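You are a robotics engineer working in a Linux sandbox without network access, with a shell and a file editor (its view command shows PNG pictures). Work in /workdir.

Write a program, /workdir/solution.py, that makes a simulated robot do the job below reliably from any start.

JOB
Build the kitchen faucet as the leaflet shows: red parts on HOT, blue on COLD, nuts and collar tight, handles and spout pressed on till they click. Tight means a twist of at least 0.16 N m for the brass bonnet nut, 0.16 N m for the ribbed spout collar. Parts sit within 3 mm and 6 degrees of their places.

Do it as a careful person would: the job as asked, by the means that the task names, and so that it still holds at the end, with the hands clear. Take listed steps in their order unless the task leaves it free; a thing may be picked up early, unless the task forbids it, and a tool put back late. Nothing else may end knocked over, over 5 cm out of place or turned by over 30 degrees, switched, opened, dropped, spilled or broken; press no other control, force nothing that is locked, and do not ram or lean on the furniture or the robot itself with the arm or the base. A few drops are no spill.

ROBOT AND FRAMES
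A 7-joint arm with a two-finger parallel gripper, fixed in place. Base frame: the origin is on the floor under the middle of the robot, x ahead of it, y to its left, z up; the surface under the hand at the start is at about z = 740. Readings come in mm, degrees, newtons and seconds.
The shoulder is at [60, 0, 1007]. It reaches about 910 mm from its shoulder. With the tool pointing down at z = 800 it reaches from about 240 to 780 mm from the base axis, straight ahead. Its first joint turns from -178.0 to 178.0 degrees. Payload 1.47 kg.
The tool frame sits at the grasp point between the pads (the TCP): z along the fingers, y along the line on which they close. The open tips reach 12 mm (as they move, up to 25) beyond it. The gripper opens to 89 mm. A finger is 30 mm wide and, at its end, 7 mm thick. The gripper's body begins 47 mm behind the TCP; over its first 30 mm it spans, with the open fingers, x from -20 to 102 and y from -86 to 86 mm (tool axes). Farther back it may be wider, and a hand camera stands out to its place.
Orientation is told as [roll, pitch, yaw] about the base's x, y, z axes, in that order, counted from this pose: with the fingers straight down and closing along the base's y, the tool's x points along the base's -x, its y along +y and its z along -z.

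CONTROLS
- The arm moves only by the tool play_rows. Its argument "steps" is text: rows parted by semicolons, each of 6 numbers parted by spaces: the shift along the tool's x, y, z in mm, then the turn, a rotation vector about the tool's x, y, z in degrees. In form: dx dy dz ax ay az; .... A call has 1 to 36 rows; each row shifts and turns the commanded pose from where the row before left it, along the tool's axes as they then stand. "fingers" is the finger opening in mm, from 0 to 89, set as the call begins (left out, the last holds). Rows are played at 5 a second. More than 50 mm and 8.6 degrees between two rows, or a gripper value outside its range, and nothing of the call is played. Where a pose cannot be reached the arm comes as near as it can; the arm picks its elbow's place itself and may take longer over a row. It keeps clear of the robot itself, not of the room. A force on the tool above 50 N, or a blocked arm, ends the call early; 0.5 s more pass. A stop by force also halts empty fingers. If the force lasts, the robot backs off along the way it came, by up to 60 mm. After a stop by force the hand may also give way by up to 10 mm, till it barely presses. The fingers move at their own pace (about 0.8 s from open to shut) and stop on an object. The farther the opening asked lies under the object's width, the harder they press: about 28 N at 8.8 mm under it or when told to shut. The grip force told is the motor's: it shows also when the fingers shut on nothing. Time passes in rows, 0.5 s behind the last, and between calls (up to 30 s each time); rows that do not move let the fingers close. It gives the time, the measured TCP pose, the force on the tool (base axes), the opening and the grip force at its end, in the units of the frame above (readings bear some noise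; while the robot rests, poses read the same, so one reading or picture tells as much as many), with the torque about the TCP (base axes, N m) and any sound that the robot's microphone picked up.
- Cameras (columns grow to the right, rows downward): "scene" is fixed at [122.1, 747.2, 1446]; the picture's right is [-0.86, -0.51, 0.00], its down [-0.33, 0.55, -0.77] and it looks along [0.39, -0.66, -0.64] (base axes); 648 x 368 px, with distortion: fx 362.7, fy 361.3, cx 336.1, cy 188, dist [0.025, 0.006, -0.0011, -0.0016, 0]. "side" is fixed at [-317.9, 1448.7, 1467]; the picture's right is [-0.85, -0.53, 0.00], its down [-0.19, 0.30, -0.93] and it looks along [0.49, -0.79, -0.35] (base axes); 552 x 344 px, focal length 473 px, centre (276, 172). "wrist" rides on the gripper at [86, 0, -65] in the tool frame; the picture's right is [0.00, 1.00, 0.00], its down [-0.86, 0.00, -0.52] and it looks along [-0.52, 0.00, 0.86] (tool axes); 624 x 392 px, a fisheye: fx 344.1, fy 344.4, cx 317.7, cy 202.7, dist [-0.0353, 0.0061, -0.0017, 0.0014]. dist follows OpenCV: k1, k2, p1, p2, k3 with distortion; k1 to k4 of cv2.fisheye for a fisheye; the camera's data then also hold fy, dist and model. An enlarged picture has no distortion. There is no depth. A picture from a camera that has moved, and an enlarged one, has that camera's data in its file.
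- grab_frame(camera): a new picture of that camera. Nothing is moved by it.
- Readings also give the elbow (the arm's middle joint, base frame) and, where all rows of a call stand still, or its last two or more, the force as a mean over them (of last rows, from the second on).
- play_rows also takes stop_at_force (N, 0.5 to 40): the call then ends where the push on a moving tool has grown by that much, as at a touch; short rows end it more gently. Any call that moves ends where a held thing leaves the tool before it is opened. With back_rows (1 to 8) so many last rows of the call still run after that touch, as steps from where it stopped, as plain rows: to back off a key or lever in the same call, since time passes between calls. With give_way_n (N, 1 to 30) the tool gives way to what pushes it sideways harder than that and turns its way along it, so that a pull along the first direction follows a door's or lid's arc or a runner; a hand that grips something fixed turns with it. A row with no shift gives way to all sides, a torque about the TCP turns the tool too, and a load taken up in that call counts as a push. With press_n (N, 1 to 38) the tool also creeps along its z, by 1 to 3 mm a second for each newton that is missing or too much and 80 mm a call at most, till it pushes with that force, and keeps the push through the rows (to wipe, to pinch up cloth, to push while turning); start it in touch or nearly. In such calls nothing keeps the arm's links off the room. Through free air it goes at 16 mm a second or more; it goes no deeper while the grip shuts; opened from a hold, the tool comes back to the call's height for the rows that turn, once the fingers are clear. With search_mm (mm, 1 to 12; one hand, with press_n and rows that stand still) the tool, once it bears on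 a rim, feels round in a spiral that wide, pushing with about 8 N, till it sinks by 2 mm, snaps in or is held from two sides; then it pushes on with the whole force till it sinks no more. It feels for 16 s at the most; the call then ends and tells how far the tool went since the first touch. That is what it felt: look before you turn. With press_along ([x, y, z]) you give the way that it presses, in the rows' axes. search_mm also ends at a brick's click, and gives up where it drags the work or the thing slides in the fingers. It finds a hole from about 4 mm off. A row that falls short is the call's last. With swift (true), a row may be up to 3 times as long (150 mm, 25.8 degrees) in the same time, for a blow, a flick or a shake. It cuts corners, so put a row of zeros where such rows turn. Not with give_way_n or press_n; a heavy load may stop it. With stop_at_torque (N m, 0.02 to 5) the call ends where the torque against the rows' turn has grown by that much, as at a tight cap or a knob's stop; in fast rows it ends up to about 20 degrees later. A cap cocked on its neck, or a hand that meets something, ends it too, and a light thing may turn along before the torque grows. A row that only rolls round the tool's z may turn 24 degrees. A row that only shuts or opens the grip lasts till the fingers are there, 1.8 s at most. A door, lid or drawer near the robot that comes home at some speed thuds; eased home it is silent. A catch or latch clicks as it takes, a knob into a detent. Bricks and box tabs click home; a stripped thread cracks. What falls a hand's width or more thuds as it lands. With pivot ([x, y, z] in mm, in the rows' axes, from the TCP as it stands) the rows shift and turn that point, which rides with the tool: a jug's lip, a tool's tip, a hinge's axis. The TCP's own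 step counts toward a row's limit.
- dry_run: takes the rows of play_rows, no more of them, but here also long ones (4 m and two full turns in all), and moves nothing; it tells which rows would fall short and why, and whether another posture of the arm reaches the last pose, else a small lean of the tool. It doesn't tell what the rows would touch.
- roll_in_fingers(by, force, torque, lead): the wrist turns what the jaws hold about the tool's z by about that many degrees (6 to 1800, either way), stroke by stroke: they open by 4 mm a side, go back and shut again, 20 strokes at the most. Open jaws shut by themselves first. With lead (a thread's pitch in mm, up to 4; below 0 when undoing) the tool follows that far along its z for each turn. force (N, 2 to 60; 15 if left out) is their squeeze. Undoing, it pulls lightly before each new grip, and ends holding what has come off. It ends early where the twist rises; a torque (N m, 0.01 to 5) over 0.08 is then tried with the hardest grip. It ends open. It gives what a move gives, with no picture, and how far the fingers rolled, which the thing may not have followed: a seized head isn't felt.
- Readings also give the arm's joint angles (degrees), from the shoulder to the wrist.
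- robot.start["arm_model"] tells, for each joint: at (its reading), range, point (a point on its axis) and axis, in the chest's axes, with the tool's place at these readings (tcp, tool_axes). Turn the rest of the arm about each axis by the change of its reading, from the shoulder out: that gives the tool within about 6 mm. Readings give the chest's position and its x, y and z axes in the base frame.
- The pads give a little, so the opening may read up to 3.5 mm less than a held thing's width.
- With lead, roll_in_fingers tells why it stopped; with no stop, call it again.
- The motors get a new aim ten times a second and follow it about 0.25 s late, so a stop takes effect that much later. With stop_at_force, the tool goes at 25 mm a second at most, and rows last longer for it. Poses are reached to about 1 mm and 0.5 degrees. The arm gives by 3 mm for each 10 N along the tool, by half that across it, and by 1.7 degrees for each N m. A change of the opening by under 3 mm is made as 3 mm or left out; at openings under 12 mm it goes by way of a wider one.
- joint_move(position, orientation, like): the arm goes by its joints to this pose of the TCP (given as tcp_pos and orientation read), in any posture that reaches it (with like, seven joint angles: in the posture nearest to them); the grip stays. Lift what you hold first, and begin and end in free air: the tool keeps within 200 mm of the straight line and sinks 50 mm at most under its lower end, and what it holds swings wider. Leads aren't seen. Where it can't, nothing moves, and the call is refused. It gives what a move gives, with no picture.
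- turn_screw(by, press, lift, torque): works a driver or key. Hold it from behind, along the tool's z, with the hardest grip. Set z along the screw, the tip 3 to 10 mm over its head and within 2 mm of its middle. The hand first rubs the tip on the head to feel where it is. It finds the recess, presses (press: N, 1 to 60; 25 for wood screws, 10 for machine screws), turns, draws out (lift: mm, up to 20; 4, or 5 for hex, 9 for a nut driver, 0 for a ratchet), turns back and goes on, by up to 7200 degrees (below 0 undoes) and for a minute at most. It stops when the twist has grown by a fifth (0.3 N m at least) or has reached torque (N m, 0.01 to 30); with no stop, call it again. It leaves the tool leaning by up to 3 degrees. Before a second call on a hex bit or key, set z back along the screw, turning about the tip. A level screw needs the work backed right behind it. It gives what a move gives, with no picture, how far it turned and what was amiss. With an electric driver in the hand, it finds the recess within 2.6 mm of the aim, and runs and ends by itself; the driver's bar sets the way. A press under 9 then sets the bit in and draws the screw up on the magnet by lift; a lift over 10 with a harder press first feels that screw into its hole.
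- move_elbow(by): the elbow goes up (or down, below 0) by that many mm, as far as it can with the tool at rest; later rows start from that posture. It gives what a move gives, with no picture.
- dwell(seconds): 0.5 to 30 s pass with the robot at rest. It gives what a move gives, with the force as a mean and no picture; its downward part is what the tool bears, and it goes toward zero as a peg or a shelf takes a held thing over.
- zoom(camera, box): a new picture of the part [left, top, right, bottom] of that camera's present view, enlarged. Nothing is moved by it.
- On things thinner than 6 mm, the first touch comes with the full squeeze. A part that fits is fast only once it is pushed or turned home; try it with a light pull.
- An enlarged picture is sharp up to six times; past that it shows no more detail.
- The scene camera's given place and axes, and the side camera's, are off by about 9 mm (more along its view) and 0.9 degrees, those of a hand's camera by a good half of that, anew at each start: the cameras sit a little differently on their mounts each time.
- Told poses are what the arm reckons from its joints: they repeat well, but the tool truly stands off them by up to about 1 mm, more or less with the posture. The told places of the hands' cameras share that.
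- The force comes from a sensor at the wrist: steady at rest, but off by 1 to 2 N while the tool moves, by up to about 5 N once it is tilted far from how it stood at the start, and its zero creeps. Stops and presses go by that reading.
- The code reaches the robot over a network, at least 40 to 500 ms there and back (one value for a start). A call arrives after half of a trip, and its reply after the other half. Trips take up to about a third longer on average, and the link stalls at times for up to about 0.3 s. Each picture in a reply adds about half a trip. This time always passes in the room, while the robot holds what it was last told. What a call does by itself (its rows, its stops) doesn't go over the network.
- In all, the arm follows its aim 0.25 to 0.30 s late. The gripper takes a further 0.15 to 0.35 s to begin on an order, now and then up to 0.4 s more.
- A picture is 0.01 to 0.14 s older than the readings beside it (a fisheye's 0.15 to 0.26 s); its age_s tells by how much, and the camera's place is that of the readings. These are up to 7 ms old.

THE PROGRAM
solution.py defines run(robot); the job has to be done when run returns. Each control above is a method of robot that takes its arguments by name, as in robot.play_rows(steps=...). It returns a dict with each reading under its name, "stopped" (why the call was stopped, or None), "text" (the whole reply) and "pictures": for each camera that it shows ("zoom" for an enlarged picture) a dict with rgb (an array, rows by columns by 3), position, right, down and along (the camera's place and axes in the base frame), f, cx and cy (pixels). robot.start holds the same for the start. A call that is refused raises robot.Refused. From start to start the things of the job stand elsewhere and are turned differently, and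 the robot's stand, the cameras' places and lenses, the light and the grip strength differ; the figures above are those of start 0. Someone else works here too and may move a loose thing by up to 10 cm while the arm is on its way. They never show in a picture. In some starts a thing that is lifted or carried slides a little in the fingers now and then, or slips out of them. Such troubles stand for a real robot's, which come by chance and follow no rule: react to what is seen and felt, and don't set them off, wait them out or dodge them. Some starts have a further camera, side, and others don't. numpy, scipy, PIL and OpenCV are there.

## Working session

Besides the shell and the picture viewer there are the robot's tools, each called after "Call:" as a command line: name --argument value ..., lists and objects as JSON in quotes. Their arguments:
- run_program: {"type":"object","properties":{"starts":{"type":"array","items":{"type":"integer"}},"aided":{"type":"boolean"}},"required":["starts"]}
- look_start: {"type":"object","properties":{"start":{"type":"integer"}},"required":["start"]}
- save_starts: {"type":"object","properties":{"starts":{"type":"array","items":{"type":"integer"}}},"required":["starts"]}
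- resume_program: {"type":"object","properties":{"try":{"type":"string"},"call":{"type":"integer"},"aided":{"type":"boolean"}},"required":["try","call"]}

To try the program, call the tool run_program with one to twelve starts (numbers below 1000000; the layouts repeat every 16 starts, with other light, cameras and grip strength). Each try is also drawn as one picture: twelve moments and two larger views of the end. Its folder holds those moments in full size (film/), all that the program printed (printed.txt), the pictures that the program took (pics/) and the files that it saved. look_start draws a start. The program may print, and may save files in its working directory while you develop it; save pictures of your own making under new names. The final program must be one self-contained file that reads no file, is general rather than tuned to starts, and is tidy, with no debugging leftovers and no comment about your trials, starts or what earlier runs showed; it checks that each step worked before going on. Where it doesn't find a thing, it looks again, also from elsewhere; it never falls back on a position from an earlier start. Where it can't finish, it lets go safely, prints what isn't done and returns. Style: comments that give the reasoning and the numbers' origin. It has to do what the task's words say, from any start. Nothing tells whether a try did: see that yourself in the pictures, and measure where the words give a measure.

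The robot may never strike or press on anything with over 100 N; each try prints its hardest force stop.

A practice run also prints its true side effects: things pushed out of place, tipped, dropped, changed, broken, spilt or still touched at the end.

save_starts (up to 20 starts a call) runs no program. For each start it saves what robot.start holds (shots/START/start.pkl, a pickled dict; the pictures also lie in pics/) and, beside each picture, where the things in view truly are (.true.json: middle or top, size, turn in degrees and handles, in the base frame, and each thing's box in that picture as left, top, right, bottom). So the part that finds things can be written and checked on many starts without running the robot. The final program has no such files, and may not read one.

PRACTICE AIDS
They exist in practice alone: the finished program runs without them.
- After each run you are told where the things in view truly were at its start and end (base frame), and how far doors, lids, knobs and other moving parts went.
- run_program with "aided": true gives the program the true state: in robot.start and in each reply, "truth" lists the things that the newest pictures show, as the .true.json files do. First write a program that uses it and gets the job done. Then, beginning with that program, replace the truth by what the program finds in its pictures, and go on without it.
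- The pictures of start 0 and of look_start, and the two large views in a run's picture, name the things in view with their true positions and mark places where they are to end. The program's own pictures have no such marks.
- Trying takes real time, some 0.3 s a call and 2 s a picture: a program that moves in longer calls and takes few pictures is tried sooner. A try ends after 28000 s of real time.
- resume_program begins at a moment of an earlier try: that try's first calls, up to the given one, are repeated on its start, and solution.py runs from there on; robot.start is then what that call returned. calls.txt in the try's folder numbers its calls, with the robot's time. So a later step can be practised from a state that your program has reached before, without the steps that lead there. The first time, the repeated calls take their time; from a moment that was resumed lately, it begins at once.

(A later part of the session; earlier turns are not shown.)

```bash
cd /workdir; cat dev/src/10_head.py dev/src/20_solids.py
```

```text
"""Builds the kitchen faucet as its leaflet shows.

Order: deck plate, cartridges, nuts and collar, bell covers, handles, spout.
Every thing is found in the wrist camera's pictures by fitting its known edges.
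Every move is checked against a model of the hand, the arm and the things found.
Units are mm, degrees, N and N m. A pose is a 4 x 4 matrix in the base frame.
"""
import collections
import functools
import itertools
import math
import re

import cv2
import numpy as np
from scipy.optimize import least_squares
from scipy.spatial.transform import Rotation

UP = np.array([0.0, 0.0, 1.0])
FINGERS_DOWN = np.diag([1.0, -1.0, -1.0])   # tool axes with the camera on the +x side
TOLD_ZERO = np.diag([-1.0, 1.0, -1.0])      # tool axes at the told orientation [0, 0, 0]
NOMINAL_BENCH = 740.0                       # from the task; measured once the deck is found


class Trouble(Exception):
    """A step did not work out; the caller may try it again."""


class Unreachable(Trouble):
    """No safe pose or way was found; nothing has moved."""


# ---------------------------------------------------------------- geometry

def turn(axis, degrees):
    return Rotation.from_euler(axis, degrees, degrees=True).as_matrix()


def pose(place=(0, 0, 0), axes=None):
    result = np.eye(4)
    result[:3, 3] = place
    if axes is not None:
        result[:3, :3] = axes
    return result


def upright(x, y, z, yaw=0.0):
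    return pose((x, y, z), turn('z', yaw))


def nudge(step):
    """The pose of a shift and a rotation vector."""
    return pose(step[:3], Rotation.from_rotvec(step[3:], degrees=True).as_matrix())


def shifted(frame, by):
    return pose(frame[:3, 3] + by, frame[:3, :3])


def inverse(frame):
    return pose(-frame[:3, :3].T @ frame[:3, 3], frame[:3, :3].T)


def carry(frame, points):
    return np.asarray(points, float) @ frame[:3, :3].T + frame[:3, 3]


def length(vectors):
    return np.linalg.norm(vectors, axis=-1)


def unit(vectors):
    return vectors / (length(vectors)[..., None] + 1e-12)


def wrap(degrees, period=360.0):
    return (degrees + period / 2) % period - period / 2


def bearing(vector):
    return math.degrees(math.atan2(vector[1], vector[0]))


def yaw_of(frame):
    return bearing(frame[:3, 0])


def lean_of(frame):
    return math.degrees(math.acos(np.clip(frame[2, 2], -1, 1)))


def apart(a, b):
    """Distance and angle between two poses."""
    angle = Rotation.from_matrix(a[:3, :3].T @ b[:3, :3]).magnitude()
    return length(a[:3, 3] - b[:3, 3]), math.degrees(angle)


def tool_axes(heading, pitch=0.0):
    """The camera's side faces `heading`; pitch swings the fingers toward that side."""
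    return turn('z', heading) @ FINGERS_DOWN @ turn('y', pitch)


def spread(reach, step):
    """Values from -reach to reach, through 0."""
    count = int(round(reach / step))
    return np.arange(-count, count + 1) * float(step)


# ---------------------------------------------------------------- solids

def block(middle, half, corner=0.0, axes=None):
    """A box whose upright edges are rounded: box, cylinder or slot-shaped plate."""
    return pose(middle, axes), np.array(half, float), corner


def drum(radius, bottom, top, x=0.0, y=0.0):
    return block((x, y, (bottom + top) / 2), (radius, radius, (top - bottom) / 2), radius)


def rod(start, end, radius):
    start, end = np.array(start, float), np.array(end, float)
    axes = Rotation.align_vectors([unit(end - start)], [UP])[0].as_matrix()
    return block((start + end) / 2, (radius, radius, length(end - start) / 2), radius, axes)


def placed(frame, blocks):
    return [(frame @ own, half, corner) for own, half, corner in blocks]


def skin(blocks, spacing=9.0):
    """Points that cover the sides of some blocks."""
    points = []
    for frame, half, corner in blocks:
        flat = half[:2] - corner
        rim = [np.sign(d) * flat + corner * d for d in
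               (turn('z', angle + 11.25)[:2, 0] for angle in np.arange(16) * 22.5)]
        rim = np.vstack([np.linspace(a, b, int(length(b - a) / spacing) + 1, endpoint=False)
                         for a, b in zip(rim, rim[1:] + rim[:1])])
        if half[:2].max() < spacing + 4:
            rim = rim[::2]
        for z in np.linspace(-half[2], half[2], int(half[2] / spacing) + 2):
            points.append(carry(frame, np.c_[rim, np.full(len(rim), z)]))
    return np.vstack(points)


class Solids:
    """Signed distances to a set of blocks."""

    def __init__(self, blocks):
        frames = np.array([inverse(b[0]) for b in blocks], np.float32)
        self.axes, self.offset = frames[:, :3, :3], frames[:, :3, 3:]
        self.corner = np.array([b[2] for b in blocks], np.float32)[:, None]
        self.half = np.array([b[1] for b in blocks], np.float32)[:, :, None]

    def each(self, points, chosen=slice(None)):
        local = np.abs(self.axes[chosen] @ points.T.astype(np.float32) + self.offset[chosen])
        x, y, z = (local - self.half[chosen]).transpose(1, 0, 2)
        corner = self.corner[chosen]
        x, y = x + corner, y + corner
        side = np.hypot(np.maximum(x, 0), np.maximum(y, 0)) + np.minimum(np.maximum(x, y), 0) - corner
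        return np.hypot(np.maximum(side, 0), np.maximum(z, 0)) + np.minimum(np.maximum(side, z), 0)

    def distance(self, points):
        # Blocks that cannot be the nearest for any point, or only from afar, are left out.
        middle = points.mean(0)
        from_middle = self.each(middle[None])[:, 0]
        chosen = from_middle <= max(from_middle.min(), length(points - middle).max() + 100)
        return self.each(points, chosen).min(0)

    def hide(self, points, eye):
        """Which points cannot be seen from the eye, by marching along their rays."""
        way, far = unit(eye - points), length(eye - points)
        gone, hidden = np.full(len(points), 1.0), np.zeros(len(points), bool)
        for _ in range(30):
            live = np.flatnonzero(~hidden & (gone < far))
            if not len(live):
                break
            gap = self.distance(points[live] + gone[live, None] * way[live])
            hidden[live] = gap < -0.4
            gone[live] += np.maximum(gap, 1.5 + 0.05 * gone[live])
        return hidden


# ---------------------------------------------------------------- the hand

CAMERA_PLACE = np.array([86.0, 0.0, -65.0])       # in the tool frame, from the task
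CAMERA_PITCH = 31.2                               # its view leans so far toward the fingers
WRIST_LENGTH = 247.0                              # from the TCP back to the wrist, by the arm's model
STRETCHED = 33.0                                  # elbow angle 10 degrees short of the longest reach


def tip_reach(gap):
    """How far the tips pass the TCP. They swing on 55 mm links: 12 mm open, 25 mm shut."""
    return math.sqrt(55 ** 2 - (gap / 2 - 8.5) ** 2) - 30


def knuckle(gap):
    """y and z of the linkage's outer bend, measured in pictures at three openings."""
    return np.interp(gap, (0, 30, 62, 89), (48, 61, 73, 82)), np.interp(gap, (0, 30, 62, 89), (-37, -45, -56, -69))


def finger_blocks(gap):
    """What the fingers hide from the camera, in the tool frame, with a little to spare."""
    tip, (bend_y, bend_z) = tip_reach(gap), knuckle(gap)
    blocks = []
    for side in (1, -1):
        blocks += [block((0, side * (gap / 2 + 4.5), tip - 20), (15.5, 4, 20.5)),
                   block((0, side * (gap / 2 + 11), tip - 31), (13, 5, 23)),
                   rod((0, side * (gap / 2 + 13), tip - 45), (0, side * bend_y, bend_z), 12)]
    return blocks


def hand_balls(gap):
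    """The hand as balls (x, y, z, radius) in the tool frame, measured in pictures of it.

    The pads are exact. The other balls are about 3 mm too large, as room for error.
    """
    tip, (bend_y, bend_z) = tip_reach(gap), knuckle(gap)
    balls = []
    for side in (1, -1):
        for x, back in itertools.product((-15, -7.5, 0, 7.5, 15), (0, 10, 20, 30, 40)):
            if back == 0 or abs(x) == 15:
                balls += [(x, side * (gap / 2 + y), tip - back, 0) for y in (0, 7)]
        for x, back in itertools.product((-5, 5), (13, 22, 31)):
            balls.append((x, side * (gap / 2 + 9), tip - back, 5))
        balls += [(x, side * (gap / 2 + 11), tip - 45, 8) for x in (-8, 8)]
        joints = [(gap / 2 + 11, tip - 45), (bend_y, bend_z), (45, -84)]
        for a, b in zip(joints, joints[1:]):
            balls += [(0, side * y, z, 9) for y, z in np.linspace(a, b, 5)[1:]]
        balls.append((0, side * 45, -164, 14))                          # cable plug
    for z in (-58, -76, -95, -115, -135):                               # tapering body
        half = np.interp(z, (-150, -47), (37.5, 21)) - 9
        balls += [(x, y, z, 12) for x in (-half, half) for y in np.linspace(-41, 41, 6)]
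        balls += [(0, y, z, 12) for y in (-41, 41)]
    balls += [(-44, y, z, 16) for y in (-8, 8) for z in (-92, -110)]    # box on the far side
    balls += [(x, 0, z, 11) for x, z in np.linspace((42, -118), (74, -94), 4)]
    balls += [(89, 0, -76, 26)]                                         # camera
    balls += [(0, 0, z, 43) for z in (-150, -175, -200, -225, -250)]    # flange and last link
    return np.array(balls, float)


class Kinematics:
    """The arm's posture for a tool pose, with the elbow straight above the reach."""

    def __init__(self, start):
        model = start['arm_model']
        chest = pose(start['chest position'], np.array(start['chest axes']).T)
        self.points = carry(chest, model['point'])
        self.axes = unit(np.array(model['axis']) @ chest[:3, :3].T)
        self.tool = chest @ pose(model['tcp'], np.array(model['tool_axes']).T)
        self.at = np.radians(model['at'])
        self.limits = np.array(model['range'])
        self.shoulder = self.points[1]

    def forward(self, angles):
        count = len(angles)
        rotation, shift = np.tile(np.eye(3), (count, 1, 1)), np.zeros((count, 3))
        points, axes = [], []
        for joint in range(7):
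            points.append(rotation @ self.points[joint] + shift)
            axes.append(rotation @ self.axes[joint])
            change = (angles[:, joint] - self.at[joint])[:, None] * self.axes[joint]
            rotation = rotation @ Rotation.from_rotvec(change).as_matrix()
            shift = points[-1] - rotation @ self.points[joint]
        return (rotation @ self.tool[:3, :3], rotation @ self.tool[:3, 3] + shift,
                np.stack(points, 1), np.stack(axes, 1))

    def solve(self, poses):
        """Joint angles, whether they reach each pose, and the places of the joints."""
        poses = np.asarray(poses)
        out = poses[:, :3, 3] - WRIST_LENGTH * poses[:, :3, 2] - self.shoulder
        azimuth = np.arctan2(out[:, 1], out[:, 0])
        facing = np.arctan2(poses[:, 0, 1], -poses[:, 1, 1])
        angles = np.tile(np.radians([0.0, 15, 0, 100, 0, 55, 0]), (len(poses), 1))
        angles[:, 0] = azimuth
        angles[:, 6] = wrap(azimuth - facing, 2 * np.pi)
        lever = 200.0                                                     # weighs radians against mm
        for _ in range(22):
            rotation, place, points, axes = self.forward(angles)
            twist = Rotation.from_matrix(poses[:, :3, :3] @ rotation.transpose(0, 2, 1)).as_rotvec()
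            error = np.c_[poses[:, :3, 3] - place, lever * twist]
            if np.abs(error).max() < 0.2:
                break
            slope = np.concatenate([np.cross(axes, place[:, None] - points), lever * axes], 2)
            slope[:, 2] = 0
            step = np.linalg.solve(slope @ slope.transpose(0, 2, 1) + 60 * np.eye(7), slope @ error[..., None])[..., 0]
            angles += step / np.maximum(1, np.abs(step).max(1, keepdims=True) / 0.4)
            angles[:, 3] = np.maximum(angles[:, 3], math.radians(STRETCHED))
        angles = np.degrees(angles)
        within = (angles > self.limits[:, 0] + 8) & (angles < self.limits[:, 1] - 8)
        # With the wrist near the base axis, small steps would swing the whole arm round.
        return angles, (length(error) < 1) & within.all(1) & (length(out[:, :2]) > 160), points
```

```bash
cd /workdir; cat dev/src/50_motion.py
```

```text
# ---------------------------------------------------------------- moving

LIGHT_TOUCH = 5.0       # N; safely over the 2 N by which the force is off while the tool moves


class Arm:
    """Plans and plays moves that keep the hand, the arm and what it holds off the known things."""

    def __init__(self, robot, obstacles):
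        self.robot, self.obstacles = robot, obstacles
        self.reading = robot.start
        self.kinematics = Kinematics(robot.start)
        self.mount = np.zeros(6)
        self.lens = robot.start['pictures']['wrist']
        self.start = self.pose
        self.load = None        # (thing, its pose in the tool frame)
        self.asked_gap = self.gap
        self.clicks = 0

    @property
    def pose(self):
        return pose(self.reading['tcp_pos'], turn('xyz', self.reading['orientation']) @ TOLD_ZERO)

    @property
    def gap(self):
        return self.reading['finger_gap']

    @property
    def force(self):
        return np.array(self.reading['ft_force'])

    @property
    def twist(self):
        return self.reading['moment'][2]

    def call(self, control, **arguments):
        try:
            self.reading = getattr(self.robot, control)(**arguments)
        except self.robot.Refused as refusal:
            raise Trouble(f'{control} was refused: {refusal}') from refusal
        self.clicks += bool(re.search(r'^heard:.*(snap|click)', self.reading['text'], re.MULTILINE))
        if self.load and self.gap < self.asked_gap + 2:     # the fingers have shut on nothing
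            thing, hold = self.load
            self.load, thing.frame, thing.last_seen = None, None, (self.pose @ hold)[:3, 3]
            raise Trouble(f'the {thing} slipped out of the fingers')

    # Poses are interpolated round the shoulder, and the heading is counted from the line of
    # reach. So a move neither cuts through the robot nor winds the last joint past its end.

    def polar(self, frame):
        out = frame[:3, 3] - self.kinematics.shoulder
        heading, pitch, roll = Rotation.from_matrix(frame[:3, :3] @ FINGERS_DOWN).as_euler('ZYX', degrees=True)
        return np.array([length(out[:2]), bearing(out), frame[2, 3], wrap(heading - bearing(out)), -pitch, roll])

    def from_polar(self, values):
        reach, azimuth, z, heading, pitch, roll = np.atleast_2d(values).T
        frames = np.tile(np.eye(4), (len(z), 1, 1))
        frames[:, :3, :3] = turn('ZYX', np.c_[azimuth + heading, -pitch, roll]) @ FINGERS_DOWN
        frames[:, :2, 3] = self.kinematics.shoulder[:2] + (reach * [np.cos(np.radians(azimuth)), np.sin(np.radians(azimuth))]).T
        frames[:, 2, 3] = z
        return frames

    def course(self, stops, step, angle):
        """Poses along some stops (polar), at most `step` mm and `angle` degrees apart."""
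        values = []
        for a, b in zip(stops, stops[1:]):
            change = b - a
            way = length([change[0], math.radians(change[1]) * max(a[0], b[0]), change[2]])
            swing = length([change[1] + change[3], change[4], change[5]])
            values += list(np.linspace(a, b, math.ceil(max(way / step, swing / angle, 1e-9)) + 1)[1:])
        return self.from_polar(values)

    def room(self, frames, gap, solids, load=None, joints=None):
        """The least distance to the solids at each pose; of the forearm too if its joints are given."""
        frames, balls = np.asarray(frames), hand_balls(gap)
        if load is not None:
            balls = np.vstack([balls, np.pad(carry(load[1], load[0].shape.skin), ((0, 0), (0, 1)))])
        points = balls[:, :3] @ frames[:, :3, :3].transpose(0, 2, 1) + frames[:, None, :3, 3]
        radii = balls[:, 3]
        if joints is not None:
            wrist, elbow, flange = joints[:, 5], joints[:, 3], frames[:, :3, 3] - 215 * frames[:, :3, 2]
            links = [wrist + share * (elbow - wrist) for share in np.linspace(0, 1, 8)] + [(wrist + flange) / 2]
            points, radii = np.concatenate([points, np.stack(links, 1)], 1), np.r_[radii, np.full(len(links), 62.0)]
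        gaps = [solids.distance(some.reshape(-1, 3)).reshape(len(some), -1)
                for some in np.array_split(points, math.ceil(len(points) / 6))]
        return (np.vstack(gaps) - radii).min(1)

    def clearance(self, frames, gap, solids, load=None):
        """As room(), but -inf where the arm does not reach."""
        _, reached, joints = self.kinematics.solve(frames)
        result = np.full(len(frames), -np.inf)
        if reached.any():
            result[reached] = self.room(np.asarray(frames)[reached], gap, solids, load, joints[reached])
        return result

    def strain(self, frame):
        """A cost for poses that fold the arm up tightly or wind its last joint far round."""
        out = (frame[:3, 3] - self.kinematics.shoulder)[:2]
        wrist = out - WRIST_LENGTH * frame[:2, 2]
        return 0.2 * max(0, 280 - wrist @ unit(out)) + 0.3 * max(0, abs(self.polar(frame)[3]) - 120)

    def routes(self, a, b):
        """Ways from a to b (polar), the simple and low ones first."""
        yield [a, b]
        lowest = min(a[2], b[2])
        for reach, height in sorted(itertools.product((900, 620, 520, 420), range(860, 1130, 40)),
                                    key=lambda item: item[1] - 0.3 * min(item[0], 700)):
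            if height > lowest:
                over_a, over_b = (np.r_[min(p[0], reach), p[1], max(p[2], height), p[3:]] for p in (a, b))
                yield [a, over_a, over_b, b]
                yield [a, np.r_[a[:2], over_a[2:]], over_a, over_b, np.r_[b[:2], over_b[2:]], b]
        dice = np.random.default_rng(0)
        for _ in range(150):
            vias = [p + dice.uniform((-200, -12, 0, -30, -20, 0), (60, 12, 260, 30, 20, 0)) for p in (a, b)]
            yield [a] + vias + [b]

    def route(self, goal, gap):
        """The first way that keeps 25 mm of room, less only near ends that have less themselves."""
        solids, start = self.obstacles(), self.pose
        at_ends = self.room([start, goal], gap, solids, self.load)
        for stops in self.routes(self.polar(start), self.polar(goal)):
            frames = self.course(stops, 15, 6)
            needed = np.minimum.reduce([np.full(len(frames), 25.0)] + [
                room - 2 + 0.1 * length(frames[:, :3, 3] - end[:3, 3]) for room, end in zip(at_ends, (start, goal))])
            if (self.room(frames[::4], gap, solids, self.load) >= needed[::4]).all():
                # The start itself may lie within the margin that plans keep from the joints' ends.
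                away = length(frames[:, :3, 3] - start[:3, 3]) > 50
                rooms = self.clearance(frames, gap, solids, self.load)
                if not away.all():
                    rooms[~away] = self.room(frames[~away], gap, solids, self.load)
                if (rooms >= needed - 4).all():
                    return stops
        raise Unreachable('no free way')

    def play(self, frames, **options):
        """Plays poses as rows. Returns why it was stopped, if it was."""
        for first in range(0, len(frames), 36):
            rows, last = [], self.pose if first == 0 else frames[first - 1]
            for frame in frames[first:first + 36]:
                step = inverse(last) @ frame
                rows.append(np.r_[step[:3, 3], Rotation.from_matrix(step[:3, :3]).as_rotvec(degrees=True)])
                last = frame
            self.call('play_rows', steps='; '.join(' '.join(f'{v:.3f}' for v in row) for row in rows), **options)
            if self.reading['stopped']:
                return self.reading['stopped']
        return None

    def straight(self, goal, step=20.0, **options):
        start = self.pose
        way, angle = apart(start, goal)
        swing = Rotation.from_matrix(start[:3, :3].T @ goal[:3, :3]).as_rotvec()
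        shares = np.linspace(0, 1, math.ceil(max(way / step, angle / 5, 1)) + 1)[1:]
        return self.play([pose(start[:3, 3] + share * (goal - start)[:3, 3],
                               start[:3, :3] @ Rotation.from_rotvec(share * swing).as_matrix())
                          for share in shares], **options)

    def settle(self, goal, points=((0, 0, 0),), within=0.3):
        """Nudges the tool till some points that ride with it are at their places, seen from above.

        The joints stick, so a pose is first reached only to about 1 mm, but it is read to 0.1 mm.
        """
        for _ in range(10):
            now = self.pose
            offs = carry(goal, points) - carry(now, points)
            off = offs.mean(0)
            askew = apart(now, goal)[1] > 0.7 or length((offs - off)[:, :2]).max() > within
            if length(off * (1, 1, 0.4)) < within and not askew:
                return
            if self.straight(goal if askew else shifted(now, 0.8 * off), stop_at_force=LIGHT_TOUCH):
                return

    def roll(self, degrees, step=22.0, **options):
        """Turns about the fingers' axis, clockwise as the hand sees it. Returns why it was stopped, if it was."""
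        rows = max(1, math.ceil(abs(degrees) / step))
        self.call('play_rows', steps='; '.join([f'0 0 0 0 0 {degrees / rows:.2f}'] * rows), **options)
        return self.reading['stopped']

    def fingers(self, gap):
        self.asked_gap = float(gap)
        self.call('play_rows', steps='; '.join(['0 0 0 0 0 0'] * 3), fingers=self.asked_gap)

    def push(self, line, force, floor, enough=lambda: False):
        """Pushes straight down, along the plumb line of a pose, with up to `force`; then eases off.

        It ends early with the TCP at the height `floor`, or when enough() says so. Returns the
        lowest pose. The arm gives by about 0.6 mm for each newton and also drifts outward under
        load, which jams a close fit. So it goes in short steps, each back toward the line and
        away from any side load.
        """
        tare, line = self.force, line.copy()
        self.straight(shifted(line, (floor - line[2, 3]) * UP), step=5, stop_at_force=3)
        start, asked = self.pose, np.zeros(3)
        for _ in range(70):
            now, load = self.pose, self.force - tare
            trace_push(self, line, load)
            if load[2] > force - 1 or now[2, 3] < floor + 0.5 or enough():
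                break
            side = load * (1, 1, 0) * (length(load[:2]) > 1)
            line = shifted(line, 0.04 * side)
            step = 0.9 * (line - now)[:3, 3] + 0.25 * side
            step[2] = -np.clip((force - load[2]) / 2, 0.7, 2.5)
            asked += step
            if self.play([shifted(now, step)]):     # after a stop, the aim is where the tool is
                start, asked = self.pose, np.zeros(3)
        lowest = self.pose
        # A seventh of the aim's lead is taken up by the joints' friction.
        self.straight(shifted(lowest, 0.86 * ((lowest - start)[:3, 3] - asked)), step=6)
        return lowest

    def travel(self, goal, gap=None):
        """Goes to a pose by a free way, setting the fingers as it starts."""
        options = {} if gap is None else {'fingers': float(gap)}
        stops = self.route(goal, max(self.gap, gap or 0))
        for leg in zip(stops, stops[1:]):
            if np.abs(leg[1] - leg[0]).max() > 0.1 or leg[1] is stops[-1]:
                stopped = self.play(self.course(leg, 35, 8), **options)
                if stopped:
                    raise Trouble(f'the move was stopped: {stopped}')
                self.raise_elbow()
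        way, angle = apart(self.pose, goal)
        if way > 40 or angle > 10:
            raise Trouble('the arm fell short')
        if way > 3 or angle > 1.5:
            self.straight(goal)

    def withdraw(self, rise):
        """Backs the hand away from what it has let go, upward or along itself, whichever has more room."""
        start, solids = self.pose, self.obstacles()
        ways = [UP, unit(UP - start[:3, 2]), -start[:3, 2]]
        ends = [[shifted(start, share * rise * way) for share in (0.1, 0.2, 0.4, 0.7, 1)] for way in ways]
        rooms = [min(4, self.clearance(frames, self.gap, solids).min()) for frames in ends]
        if self.straight(ends[int(np.argmax(rooms))][-1], stop_at_force=10):
            raise Trouble('the hand is caught')

    def raise_elbow(self):
        """The arm lets its elbow drift aside and down; the plans count on it being on top."""
        off = self.kinematics.solve([self.pose])[2][0, 3] - self.reading['elbow']
        if length(off) > 60 and off[2] > 4:
            self.call('move_elbow', by=float(off[2] + 8))

    def take_posture(self, goal):
        """By the joints, into the posture that the plans assume. Only for free air."""
        angles = self.kinematics.solve([goal])[0][0]
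        told = Rotation.from_matrix(goal[:3, :3] @ TOLD_ZERO).as_euler('xyz', degrees=True)
        self.call('joint_move', position=goal[:3, 3].tolist(), orientation=told.tolist(), like=angles.tolist())

    def look(self, points=None):
        """A wrist picture; enlarged round some points if they are given."""
        self.call('dwell', seconds=0.5)         # a picture is up to 0.26 s old
        if points is None:
            picture = self.robot.grab_frame(camera='wrist')['pictures']['wrist']
        else:
            whole = self.expected_view()
            pixels = whole.project(np.reshape(points, (-1, 3)))
            middle = np.clip((pixels.min(0) + pixels.max(0)) / 2, 52, whole.size - 52)
            half = max(52, np.ptp(pixels, axis=0).max() / 2 + 4)        # 52: six times, the sharpest
            box = np.r_[np.maximum(middle - half, 0), np.minimum(middle + half, whole.size)]
            picture = self.robot.zoom(camera='wrist', box=[int(v) for v in box])['pictures']['zoom']
        return View(picture, self.pose, self.gap, self.mount)

    def expected_view(self):
        """The camera as it stands now, for working out where things will show."""
        view = View(self.lens, self.start, self.gap, self.mount)
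        view.told = self.pose @ inverse(self.start) @ view.told
        view.set_mount(self.mount)
        return view

    def viewpoint(self, target, distances, cost, blocks=(), gap=89.0):
        """The free and reachable pose of least cost(heading, pitch, way to the eye) that sees the target."""
        azimuth, options = bearing(target - self.kinematics.shoulder), []
        for heading, pitch, aim, distance in itertools.product(spread(150, 30), range(-15, 61, 15), (0, -15), distances):
            axes = tool_axes(azimuth + heading, pitch)
            back = -axes @ turn('y', -CAMERA_PITCH - aim)[:, 2]
            eye = target + distance * back
            frame = pose(eye - axes @ CAMERA_PLACE, axes)
            price = cost(heading, pitch, back) + 0.2 * abs(aim) + 0.1 * abs(distance - distances[0]) + self.strain(frame)
            options.append((price, eye, frame))
        options.sort(key=lambda option: option[0])
        solids, screens = self.obstacles(), Solids(blocks) if len(blocks) else None
        for first in range(0, len(options), 40):
            batch = options[first:first + 40]
            for (_, eye, frame), room in zip(batch, self.clearance([option[2] for option in batch], gap, solids)):
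                if room > 20 and not (screens and screens.hide(target + lattice((-15, 15), (-15, 15)), eye).any()):
                    return frame
        raise Unreachable('no place to look from')


def seen_from(way):
    """Cost of a viewpoint: its angle from the wanted way to the eye, and a little for a turned wrist."""
    return lambda heading, pitch, back: math.degrees(math.acos(min(1, back @ way))) + 0.08 * abs(heading)
```

```bash
cd /workdir; cat dev/src/30_shapes.py dev/src/40_vision.py dev/src/45_finding.py
```

```text
# ---------------------------------------------------------------- the things
# All sizes were measured in enlarged pictures. A thing's origin is the middle of its foot.
# A curve is (points, tangents, radii): a sharp edge has radius 0; a round bar is given
# by its axis, because its outline depends on where it is seen from.

def ring(radius, z, x=0.0, y=0.0, start=0.0, span=360.0, share=1.0):
    """share: thins the points out, so that the ring counts for less in a fit."""
    count = int(share * span / 360 * (20 + 1.2 * radius))
    angle = np.radians(start + (np.arange(count) + 0.5) * span / count)
    cos, sin, zero = np.cos(angle), np.sin(angle), np.zeros(count)
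    return np.c_[x + radius * cos, y + radius * sin, zero + z], np.c_[-sin, cos, zero], zero


def line(start, end, count, radius=0.0):
    start, end = np.array(start, float), np.array(end, float)
    points = start + ((np.arange(count) + 0.5) / count)[:, None] * (end - start)
    return points, np.tile(unit(end - start), (count, 1)), np.full(count, float(radius))


def outline(corners, spacing):
    corners = np.array(corners, float)
    return [line(a, b, max(2, int(length(b - a) / spacing))) for a, b in zip(corners, np.roll(corners, -1, 0))]


def oblong(x, y, z, half_x, half_y, spacing):
    return outline([(x + i * half_x, y + j * half_y, z) for i, j in ((1, 1), (-1, 1), (-1, -1), (1, -1))], spacing)


class Shape:
    def __init__(self, curves, blocks, period=0.0, paint=None):
        """period: the turn about z after which it looks the same; 0 for a round thing.

        paint: points on its red or blue part.
        """
        self.paint = paint
        self.points, self.tangents, self.radii = (np.concatenate(c) for c in zip(*curves))
        self.blocks, self.period = blocks, period
        self.solids = Solids(blocks)
        self.skin = skin(blocks, 9.0 if np.ptp(self.points, axis=0).max() < 300 else 40.0)
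        self.middle = (self.skin.min(0) + self.skin.max(0)) / 2
        self.height = self.skin[:, 2].max()

    def edges(self, eye):
        """Points and tangents of the edges that face an eye in the thing's own frame."""
        bar = self.radii > 0
        aside = unit(np.cross(self.tangents, self.points - eye)) * self.radii[:, None]
        points = np.vstack([self.points + aside, (self.points - aside)[bar]])
        tangents = np.vstack([self.tangents, self.tangents[bar]])
        seen = ~self.solids.hide(points, eye) & (length(np.cross(tangents, unit(points - eye))) > 0.25)
        return points[seen], tangents[seen]


DECK_HEIGHT = 80.0       # its top over the bench
VALVE_SPACING = 101.6    # middle pipe to valve pipes
VALVE_TOP, MIDDLE_TOP = 33.4, 35.5
LABEL_X = -48.0
SPOUT_BEND, SPOUT_STEM = 55.0, 151.5    # radius of the gooseneck, and the height where it begins

# The deck is screwed to the bench. In its frame, as measured in pictures: the bench's front
# edge and its near end, and the next workplace (a flat cover, small parts, then tall things).
BENCH_FRONT, BENCH_END = -229.0, -369.0
NEXT_WORKPLACE = [block((-95, 420, -71), (100, 33, 9)), block((110, 520, -57), (340, 80, 23)),
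                  block((110, 880, 60), (340, 300, 140))]


def deck_shape():
    """Origin on the top, at the middle pipe. The labels lie toward -x."""
    curves = [ring(13.67, MIDDLE_TOP), ring(9.6, MIDDLE_TOP)]
    blocks = [block((0, 0, -10), (64, 158, 10)), drum(13.6, 0, MIDDLE_TOP), block((0, 0, -76), (12, 182, 4))]
    for y in (VALVE_SPACING, -VALVE_SPACING):
        curves += [ring(13.67, VALVE_TOP, y=y), ring(11.7, VALVE_TOP, y=y)] + oblong(LABEL_X, y, 0, 10, 22, 3)
        blocks += [drum(13.6, 0, VALVE_TOP, y=y), block((0, np.sign(y) * 147, -50), (61, 11, 30))]
    return Shape(curves, blocks, 360)


def holder_shape():
    """Origin under the spout's hole; the strip with the two empty holes runs toward -x."""
    curves = oblong(0, 0, 33.5, 30, 25, 4) + [ring(10.5, 15.5, x=-95), ring(10.5, 15.5, x=-155), ring(3.6, 15.5, x=-49.7)]
    curves += [line((-35, y, 15.5), (-185, y, 15.5), 25) for y in (-25, 25)] + [line((-185, -25, 15.5), (-185, 25, 15.5), 10)]
    return Shape(curves, [block((0, 0, 17), (30, 25, 17)), block((-107, 0, 8), (78, 25, 8))], 360)


def leaflet_shape():
    """An A3 board that leans back toward +x on a flat foot. Origin: middle of its front edge."""
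    back, top = 142.0, 265.0
    lean = turn('y', math.degrees(math.atan2(back, top)))
    face = block(np.array([back / 2, 0, top / 2]) + 5 * lean[:, 0], (5, 210, 150), axes=lean)
    foot = block((97, 0, 0), (97, 210, 4))
    return Shape(outline([(0, -210, 4), (0, 210, 4), (back, 210, top), (back, -210, top)], 8), [face, foot], 360)


def plate_shape():
    curves = [ring(14.5, 12, x=x) for x in (-VALVE_SPACING, 0, VALVE_SPACING)]
    curves += [line((-100, y, 11), (100, y, 11), 20) for y in (-27.3, 27.3)]
    curves += [ring(27.3, 11, 100, 0, -90, 180), ring(27.3, 11, -100, 0, 90, 180)]
    return Shape(curves, [block((0, 0, 5.5), (128, 28, 5.5), 28)], 180)


def cartridge_shape():
    curves = [ring(3, 62), ring(10.15, 26.3), ring(10.15, 19), ring(10.1, 6.5), ring(10.15, 4),
              line((0, 0, 2), (0, 0, 26), 8, 10.1), line((0, 0, 27), (0, 0, 42), 8, 8), line((0, 0, 45), (0, 0, 61), 8, 4)]
    return Shape(curves, [drum(10.1, 0, 26.3), drum(8, 26.3, 43), drum(4, 43, 61.5)],
                 paint=np.vstack([ring(8.1, 35)[0], ring(6, 43.1)[0]]))


def nut_shape():
    corners = [turn('z', 60 * k) @ (19.65, 0, 15) for k in range(6)]
    slabs = [block((0, 0, 7.5), (9.8, 17, 7.5), axes=turn('z', 60 * k)) for k in range(3)]
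    return Shape([ring(8.7, 15)] + outline(corners, 2.4), slabs, 60)


def collar_shape():
    return Shape([ring(19, 30), ring(10.5, 30)], [drum(19, 0, 30)])


def bell_shape():
    return Shape([ring(8.7, 36), ring(16, 36), ring(22.5, 31)],
                 [drum(24.5, 0, 24), drum(22.5, 24, 31), drum(16, 31, 36)])


def handle_shape():
    curves = [ring(9, 32.6), ring(12.1, 0), line((0, 0, 2), (0, 0, 16), 6, 12.1)]
    blocks = [drum(12, 0, 27), drum(9, 27, 32.6)]
    for k in range(4):
        way, hub = turn('z', 90 * k)[:, 0], 23 * UP
        onto_arm = pose(hub, turn('z', 90 * k) @ turn('y', 90))
        curves.append(line(hub + 13 * way, hub + 21 * way, 5, 4.4))
        for points, tangents, radii in (ring(5.9, 25, share=0.5), ring(4.4, 29, share=0.5)):        # the knob
            curves.append((carry(onto_arm, points), tangents @ onto_arm[:3, :3].T, radii))
        blocks += [rod(hub + 11 * way, hub + 29 * way, 4.4), rod(hub + 24 * way, hub + 26 * way, 5.8)]
    return Shape(curves, blocks, 90, ring(5, 32.7)[0])


def spout_shape():
    """Origin at the tip of the spigot; the gooseneck bends toward +x."""
    bend = [np.array([SPOUT_BEND * (1 - math.cos(a)), 0, SPOUT_STEM + SPOUT_BEND * math.sin(a)])
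            for a in np.radians(np.arange(0, 181, 15))]
    mouth = 2 * SPOUT_BEND
    curves = [ring(8.4, 0), ring(14, 37.3), ring(9.5, 47.7),        # spigot, flange, root of the stem
              line((0, 0, 55), bend[0], 14, 9.1), line((mouth, 0, 130), bend[-1], 5, 10)]
    curves += [line(a, b, 4, 9.1) for a, b in zip(bend, bend[1:])]
    blocks = [drum(8.4, 0, 37), drum(14, 36, 37.5), drum(9, 37, SPOUT_STEM), drum(9, 139, SPOUT_STEM, x=mouth),
              drum(12, 125, 139, x=mouth)] + [rod(a, b, 9) for a, b in zip(bend[::2], bend[2::2])]
    return Shape(curves, blocks, 360)


SHAPES = {'deck': deck_shape(), 'holder': holder_shape(), 'leaflet': leaflet_shape(), 'plate': plate_shape(),
          'cartridge': cartridge_shape(), 'nut': nut_shape(), 'collar': collar_shape(), 'bell': bell_shape(),
          'handle': handle_shape(), 'spout': spout_shape()}


class Thing:
    def __init__(self, kind, frame=None, colour=None):
        self.kind, self.frame, self.colour = kind, frame, colour
        self.shape = SHAPES[kind]
        self.last_seen = None       # a point, while the thing is being looked for
        self.post = None            # y of the pipe that it belongs on
        self.mounted = False        # it is on that pipe, though perhaps not home yet

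    def __str__(self):
        return f'{self.colour} {self.kind}' if self.colour else self.kind

    @property
    def middle(self):
        return carry(self.frame, self.shape.middle)

    @property
    def blocks(self):
        return [] if self.frame is None else placed(self.frame, self.shape.blocks)


# ---------------------------------------------------------------- pictures

class View:
    """A wrist picture with its camera, and the tool's pose and opening at that time."""

    def __init__(self, picture, tool, gap, mount):
        self.rgb = np.ascontiguousarray(picture['rgb'], np.uint8)
        self.size = np.array(self.rgb.shape[1::-1])
        left, _, right = np.linalg.svd(np.c_[picture['right'], picture['down'], picture['along']])
        # The camera's told place has an error of its own, so it is reckoned from the tool's.
        self.told = pose(carry(tool, CAMERA_PLACE), left @ right)
        self.focal = np.array([picture['f'], picture.get('fy', picture['f'])])
        self.centre = np.array([picture['cx'], picture['cy']])
        self.fisheye = picture['dist'] if picture.get('model') == 'fisheye' else None
        self.tool, self.fingers = tool, placed(tool, finger_blocks(gap))
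        self.smooth = cv2.GaussianBlur(self.rgb.astype(np.float32), (0, 0), 0.8)
        self.fields = {}
        self.set_mount(mount)

    def set_mount(self, mount):
        """mount: how the camera truly stands off its told pose (shift, rotation vector)."""
        self.camera = self.told @ nudge(mount)
        self.eye = self.camera[:3, 3]

    def project(self, points):
        local = (points - self.eye) @ self.camera[:3, :3]
        if self.fisheye is None:
            return local[..., :2] / np.maximum(local[..., 2:], 1) * self.focal + self.centre
        off = np.hypot(local[..., 0], local[..., 1]) + 1e-9
        angle = np.arctan2(off, local[..., 2])
        bent = angle * np.polyval(np.r_[self.fisheye[::-1], 1], angle ** 2)
        return local[..., :2] * (bent / off)[..., None] * self.focal + self.centre

    def inside(self, pixels):
        return ((pixels > 3) & (pixels < self.size - 4)).all(-1)

    def scale_at(self, point):
        """Pixels per mm."""
        return self.focal[0] / length(point - self.eye)

    def sample(self, image, pixels):
        pixels = pixels.astype(np.float32)
        return cv2.remap(image, pixels[..., 0], pixels[..., 1], cv2.INTER_LINEAR, borderMode=cv2.BORDER_REPLICATE)

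    def sees(self, points, blocks=()):
        seen = self.inside(self.project(points))
        if seen.any():
            seen[seen] = ~Solids(self.fingers + list(blocks)).hide(points[seen], self.eye)
        return seen

    def edges(self, shape, frame, blocks=()):
        """The shape's edges that this picture shows, in the shape's own frame."""
        points, tangents = shape.edges(carry(inverse(frame), self.eye))
        seen = self.sees(carry(frame, points), blocks)
        return points[seen], tangents[seen]

    def normals(self, points, tangents):
        pixels = self.project(points)
        along = unit(self.project(points + 0.5 * tangents) - pixels)
        return pixels, np.stack([-along[..., 1], along[..., 0]], -1)

    def field(self, shrink):
        if shrink not in self.fields:
            self.fields[shrink] = edge_field(cv2.resize(self.rgb, None, fx=1 / shrink, fy=1 / shrink,
                                                        interpolation=cv2.INTER_AREA))
        return self.fields[shrink]

    def nearest_edges(self, points, tangents, reach):
        """For each model point the best edge within `reach` pixels: place, normal and weight."""
        pixels, normals = self.normals(points, tangents)
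        steps = spread(reach + 1, 0.5)
        profile = self.sample(self.smooth, pixels[:, None] + steps[:, None] * normals[:, None])
        slope = length(profile[:, 2:] - profile[:, :-2])
        before, here, after, steps = slope[:, :-2], slope[:, 1:-1], slope[:, 2:], steps[2:-2]
        merit = ((here >= before) & (here > after)) * np.sqrt(here) * np.exp(-(steps / reach) ** 2)
        best = np.arange(len(points)), merit.argmax(1)
        before, here, after = before[best], here[best], after[best]
        offset = steps[best[1]] + np.clip(0.25 * (before - after) / np.minimum(before - 2 * here + after, -1e-6), -0.3, 0.3)
        return pixels + offset[:, None] * normals, normals, (merit[best] > 0) * here / (here + 10)


def edge_field(image):
    """Edge direction at each pixel as (cos 2a, sin 2a), fading to 0 where there is no edge.

    Chrome is lighter or darker than the bench as the light falls, so the sign of an
    edge is ignored. A step of about 3 grey levels a pixel counts half.
    """
    image = cv2.GaussianBlur(image.astype(np.float32), (0, 0), 0.7)
    dx, dy = cv2.Sobel(image, -1, 1, 0, scale=1 / 8), cv2.Sobel(image, -1, 0, 1, scale=1 / 8)
    xx, yy, xy = (dx * dx).sum(2), (dy * dy).sum(2), (dx * dy).sum(2)
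    # Dividing by the energy round about keeps the flanks of a strong edge from counting as edge.
    total = np.maximum(xx + yy, cv2.GaussianBlur(xx + yy, (0, 0), 1.5)) + 3 * 3.0 ** 2
    return np.dstack([(xx - yy) / total, 2 * xy / total])


def doubled(normals):
    return np.stack([normals[..., 0] ** 2 - normals[..., 1] ** 2, 2 * normals[..., 0] * normals[..., 1]], -1)


def agreement(shape, views, frame, shifts, blocks=(), grain=1.0):
    """How well the pictures show the shape at `frame` moved by each shift: 1 at best, 0 by chance.

    grain (mm) is the error that may be left. A shape that is mostly hidden scores low.
    """
    total, count = np.zeros(len(shifts)), 0
    for view in views:
        points, tangents = view.edges(shape, frame, blocks)
        if not len(points):
            continue
        points = carry(frame, points)
        wanted = doubled(view.normals(points, tangents @ frame[:3, :3].T)[1])
        shrink = max(1, round(grain * view.scale_at(points.mean(0)) / 1.2))
        pixels = view.project(points + shifts[:, None])
        found = view.sample(view.field(shrink), (pixels + 0.5) / shrink - 0.5)
        total += ((found * wanted).sum(2) * view.inside(pixels)).sum(1)
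        count += len(points)
    return total / max(count, 0.5 * len(shape.points))


def search(shape, views, frames, shifts, blocks=(), grain=1.0):
    """The best of all frames and shifts, with its score."""
    scores = np.array([agreement(shape, views, frame, shifts, blocks, grain) for frame in frames])
    which, shift = np.unravel_index(scores.argmax(), scores.shape)
    return shifted(frames[which], shifts[shift]), scores.max()


def lattice(xs=(0,), ys=(0,), zs=(0,)):
    return np.array(list(itertools.product(xs, ys, zs)), float)


def turned(frame, angles):
    return [frame @ upright(0, 0, 0, angle) for angle in angles]


def fit(shape, views, frame, leeway, blocks=(), reaches=(2.0, 1.0, 0.6), pivot=None, mount=None):
    """Moves the shape onto the nearest edges. Returns its pose and the camera's mount.

    leeway: how far it may well move along and about the axes of `pivot` (its own frame if
    left out); 0 holds it. reaches: how far an edge is looked for in each round, in mm.
    If a mount is given, it is fitted too.
    """
    pivot = frame if pivot is None else pivot
    start = inverse(pivot) @ frame
    first = np.r_[np.zeros(6), np.zeros(6) if mount is None else mount]
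    leeway = np.r_[leeway, np.zeros(6) if mount is None else MOUNT_LEEWAY]
    free = leeway > 0

    def unpack(values):
        state = first.copy()
        state[free] = values
        if mount is not None:
            for view in views:
                view.set_mount(state[6:])
        return pivot @ nudge(state[:6]) @ start, state[6:]

    def misses(values, matches):
        now = unpack(values)[0]
        return np.concatenate([values / leeway[free]] + [
            2 * weight * ((view.project(carry(now, points)) - pixels) * normals).sum(1)
            for view, points, pixels, normals, weight in matches])

    values = first[free]
    for reach in reaches:
        now, matches = unpack(values)[0], []
        for view in views:
            points, tangents = view.edges(shape, now, blocks)
            if len(points):
                pixels = max(1.5, reach * view.scale_at(carry(now, points.mean(0))))
                matches.append((view, points) + view.nearest_edges(carry(now, points), tangents @ now[:3, :3].T, pixels))
        values = least_squares(misses, values, args=(matches,), loss='cauchy', f_scale=1.5, max_nfev=25).x
    return unpack(values)


MOUNT_LEEWAY = (5, 5, 8, 0.6, 0.6, 0.6)     # what the task tells of the hand camera's error


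def tints(rgb):
    """How red and how blue each pixel is: about 1 on the painted parts, 0 or less on wood, brass and grey."""
    red, green, blue = np.moveaxis(np.log(rgb.astype(np.float32) + 6), -1, 0)
    return {'red': np.minimum(red - 2 * green + blue, 1.5 * (red - green)),
            'blue': np.minimum(blue - red, 2.5 * (blue - green))}


class Plan:
    """A level grid over the bench, onto which pictures are redrawn as if from straight above."""

    def __init__(self, frame, xs, ys):
        self.step = xs[1] - xs[0]
        self.frame = frame
        self.points = carry(frame, np.stack(np.meshgrid(xs, ys, [0.0]), -1)[:, :, 0]).astype(np.float32)

    def draw(self, view, height):
        return view.sample(view.rgb, view.project(self.points + height * UP))

    def seen(self, view, height, blocks=()):
        coarse = self.points[::6, ::6] + height * UP
        seen = view.sees(coarse.reshape(-1, 3), blocks).reshape(coarse.shape[:2]).astype(np.float32)
        return cv2.resize(seen, self.points.shape[1::-1])


def peaks(score, spacing, floor, most):
    """Rows and columns of the highest local maxima, `spacing` cells apart or more."""
    size = 2 * int(spacing) + 1
    rows, columns = np.nonzero((score == cv2.dilate(score, np.ones((size, size), np.uint8))) & (score > floor))
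    order = np.argsort(-score[rows, columns])[:most]
    return list(zip(rows[order], columns[order]))


def spot_deck(view):
    """The deck's rough pose from its red and blue labels, and the side (+1, -1 in y) that is HOT."""
    below = upright(view.eye[0], view.eye[1], NOMINAL_BENCH + DECK_HEIGHT)
    plan = Plan(below, spread(520, 2), spread(520, 2))
    tint, seen = tints(plan.draw(view, 0)), plan.seen(view, 0)
    spots = {}
    for colour, image in tint.items():
        image = np.clip(image, 0, 0.6) * seen
        patch = cv2.GaussianBlur(image, (0, 0), 4) - cv2.GaussianBlur(image, (0, 0), 14)
        spots[colour] = [plan.points[spot].astype(float) for spot in peaks(patch, 10, 0.08, 12)]
    found = [(0.0, None, 0)]
    for red, blue in itertools.product(spots['red'], spots['blue']):
        if abs(length(red - blue) - 2 * VALVE_SPACING) < 20:
            for side in (1, -1):
                frame = upright(*(red + blue) / 2, bearing(side * (red - blue)) - 90) @ pose((-LABEL_X, 0, 0))
                frame, score = search(SHAPES['deck'], [view], turned(frame, spread(3, 1.5)),
                                      lattice(spread(8, 1.5), spread(8, 1.5), spread(16, 4)), grain=2)
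                found.append((score, frame, side))
    return max(found, key=lambda item: item[0])



class Chart(Plan):
    """Several pictures laid over each other on one level grid.

    Redrawn for the height of an edge, all pictures show that edge at the same place,
    while things of other heights blur out. So matching there tells the kinds apart.
    """

    def __init__(self, frame, half_x, half_y, views, blocks):
        super().__init__(frame, spread(half_x, 1.5), spread(half_y, 1.5))
        self.views, self.blocks, self.layers = views, blocks, {}

    def layer(self, height):
        """The mean edge field, redness and blueness at that height."""
        if height not in self.layers:
            total, weights = 0.0, 0.15
            for view in self.views:
                steep = unit(view.eye - self.points[::6, ::6])[..., 2] ** 3
                weight = (self.seen(view, height, self.blocks) * cv2.resize(steep, self.points.shape[1::-1]))[..., None]
                image = self.draw(view, height)
                colours = [np.clip(tint, 0, 0.6) for tint in tints(image).values()]
                total, weights = total + weight * np.dstack([edge_field(image)] + colours), weights + weight
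            self.layers[height] = (total / weights).astype(np.float32)
        return self.layers[height]

    def by_edges(self, shape, most, yaws=None):
        """Rough frames where the shape's sharp, level edges show."""
        level = (shape.radii == 0) & (np.abs(shape.tangents[:, 2]) < 0.01) & (shape.points[:, 2] < 100)
        reach = length(shape.points[level, :2]).max()
        skip = 2 if reach > 50 else 1       # long edges are found on a coarser grid, for speed
        step, half = self.step * skip, int(reach / self.step / skip) + 2
        if yaws is None:
            yaws = np.arange(0, shape.period or 1, min(20, math.degrees(1.5 * step / reach)))
        scores = [0.0] * len(yaws)
        for height in np.unique(shape.points[level, 2]):
            chosen = level & (shape.points[:, 2] == height)
            field = cv2.GaussianBlur(self.layer(height)[..., :2], (0, 0), 0.5 * skip)[::skip, ::skip]
            for index, yaw in enumerate(yaws):
                column, row = np.round((shape.points[chosen] @ turn('z', yaw).T)[:, :2] / step + half).astype(int).T
                kernel = np.zeros((2 * half + 1, 2 * half + 1, 2), np.float32)
                np.add.at(kernel, (row, column), doubled(shape.tangents[chosen] @ turn('z', yaw + 90).T) / level.sum())
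                scores[index] += sum(cv2.filter2D(field[..., c], -1, kernel[..., c], borderType=cv2.BORDER_CONSTANT) for c in (0, 1))
        best = np.argmax(scores, 0)
        return [pose(self.points[::skip, ::skip][spot], self.frame[:3, :3] @ turn('z', yaws[best[spot]]))
                for spot in peaks(np.max(scores, 0), 20 / step, 0.06, most)]

    def by_colour(self, colour, height, most):
        """Rough frames under patches of that colour, about 20 mm wide."""
        tint = self.layer(height)[..., 2 if colour == 'red' else 3]
        patch = cv2.GaussianBlur(tint, (0, 0), 3.5) - cv2.GaussianBlur(tint, (0, 0), 10)
        return [pose(self.points[spot], self.frame[:3, :3]) for spot in peaks(patch, 10, 0.03, most)]


def paint_share(thing, frame, views, blocks):
    """How much of the thing's painted part shows its colour; None if none of it is in sight."""
    points, values = carry(frame, thing.shape.paint), []
    for view in views:
        seen = view.sees(points, list(blocks) + placed(frame, thing.shape.blocks))
        if seen.any():
            values.append(tints(view.sample(view.smooth, view.project(points[seen])[None]))[thing.colour][0])
    return (np.concatenate(values) > 0.2).mean() if values else None


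# Least agreement for a match: midway between right and wrong matches on this kit.
# Thin chrome bars show their edges badly, but the painted parts must show their colour too.
LEAST_AGREEMENT = {'plate': 0.42, 'nut': 0.46, 'collar': 0.5, 'bell': 0.44, 'handle': 0.2, 'cartridge': 0.2,
                   'holder': 0.25, 'leaflet': 0.25, 'spout': 0.25}


def merit(thing, frame, views, blocks):
    """Above 1 if the pictures show the thing at that pose."""
    score = agreement(thing.shape, views, frame, lattice(), blocks)[0] / LEAST_AGREEMENT[thing.kind]
    if thing.colour and (paint_share(thing, frame, views, blocks) or 0) < 0.3:
        return 0.0
    return score


def match(thing, frame, views, blocks, reach=4.0):
    """Settles a thing that stands on the bench onto the pictures, from a rough frame."""
    shape = thing.shape
    yaws = (0,) if not shape.period else spread(shape.period // 20 * 10, 10) if shape.period <= 90 else spread(1, 1)
    grain = max(1.0, reach / 6)
    frame, _ = search(shape, views, turned(frame, yaws), lattice(spread(reach, grain), spread(reach, grain)), blocks, grain)
    leeway = (5, 5, 0, 0, 0, 10 if shape.period else 0)
    return fit(shape, views, frame, leeway, blocks, (1.5 * grain, 1.0, 0.7))[0]
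```

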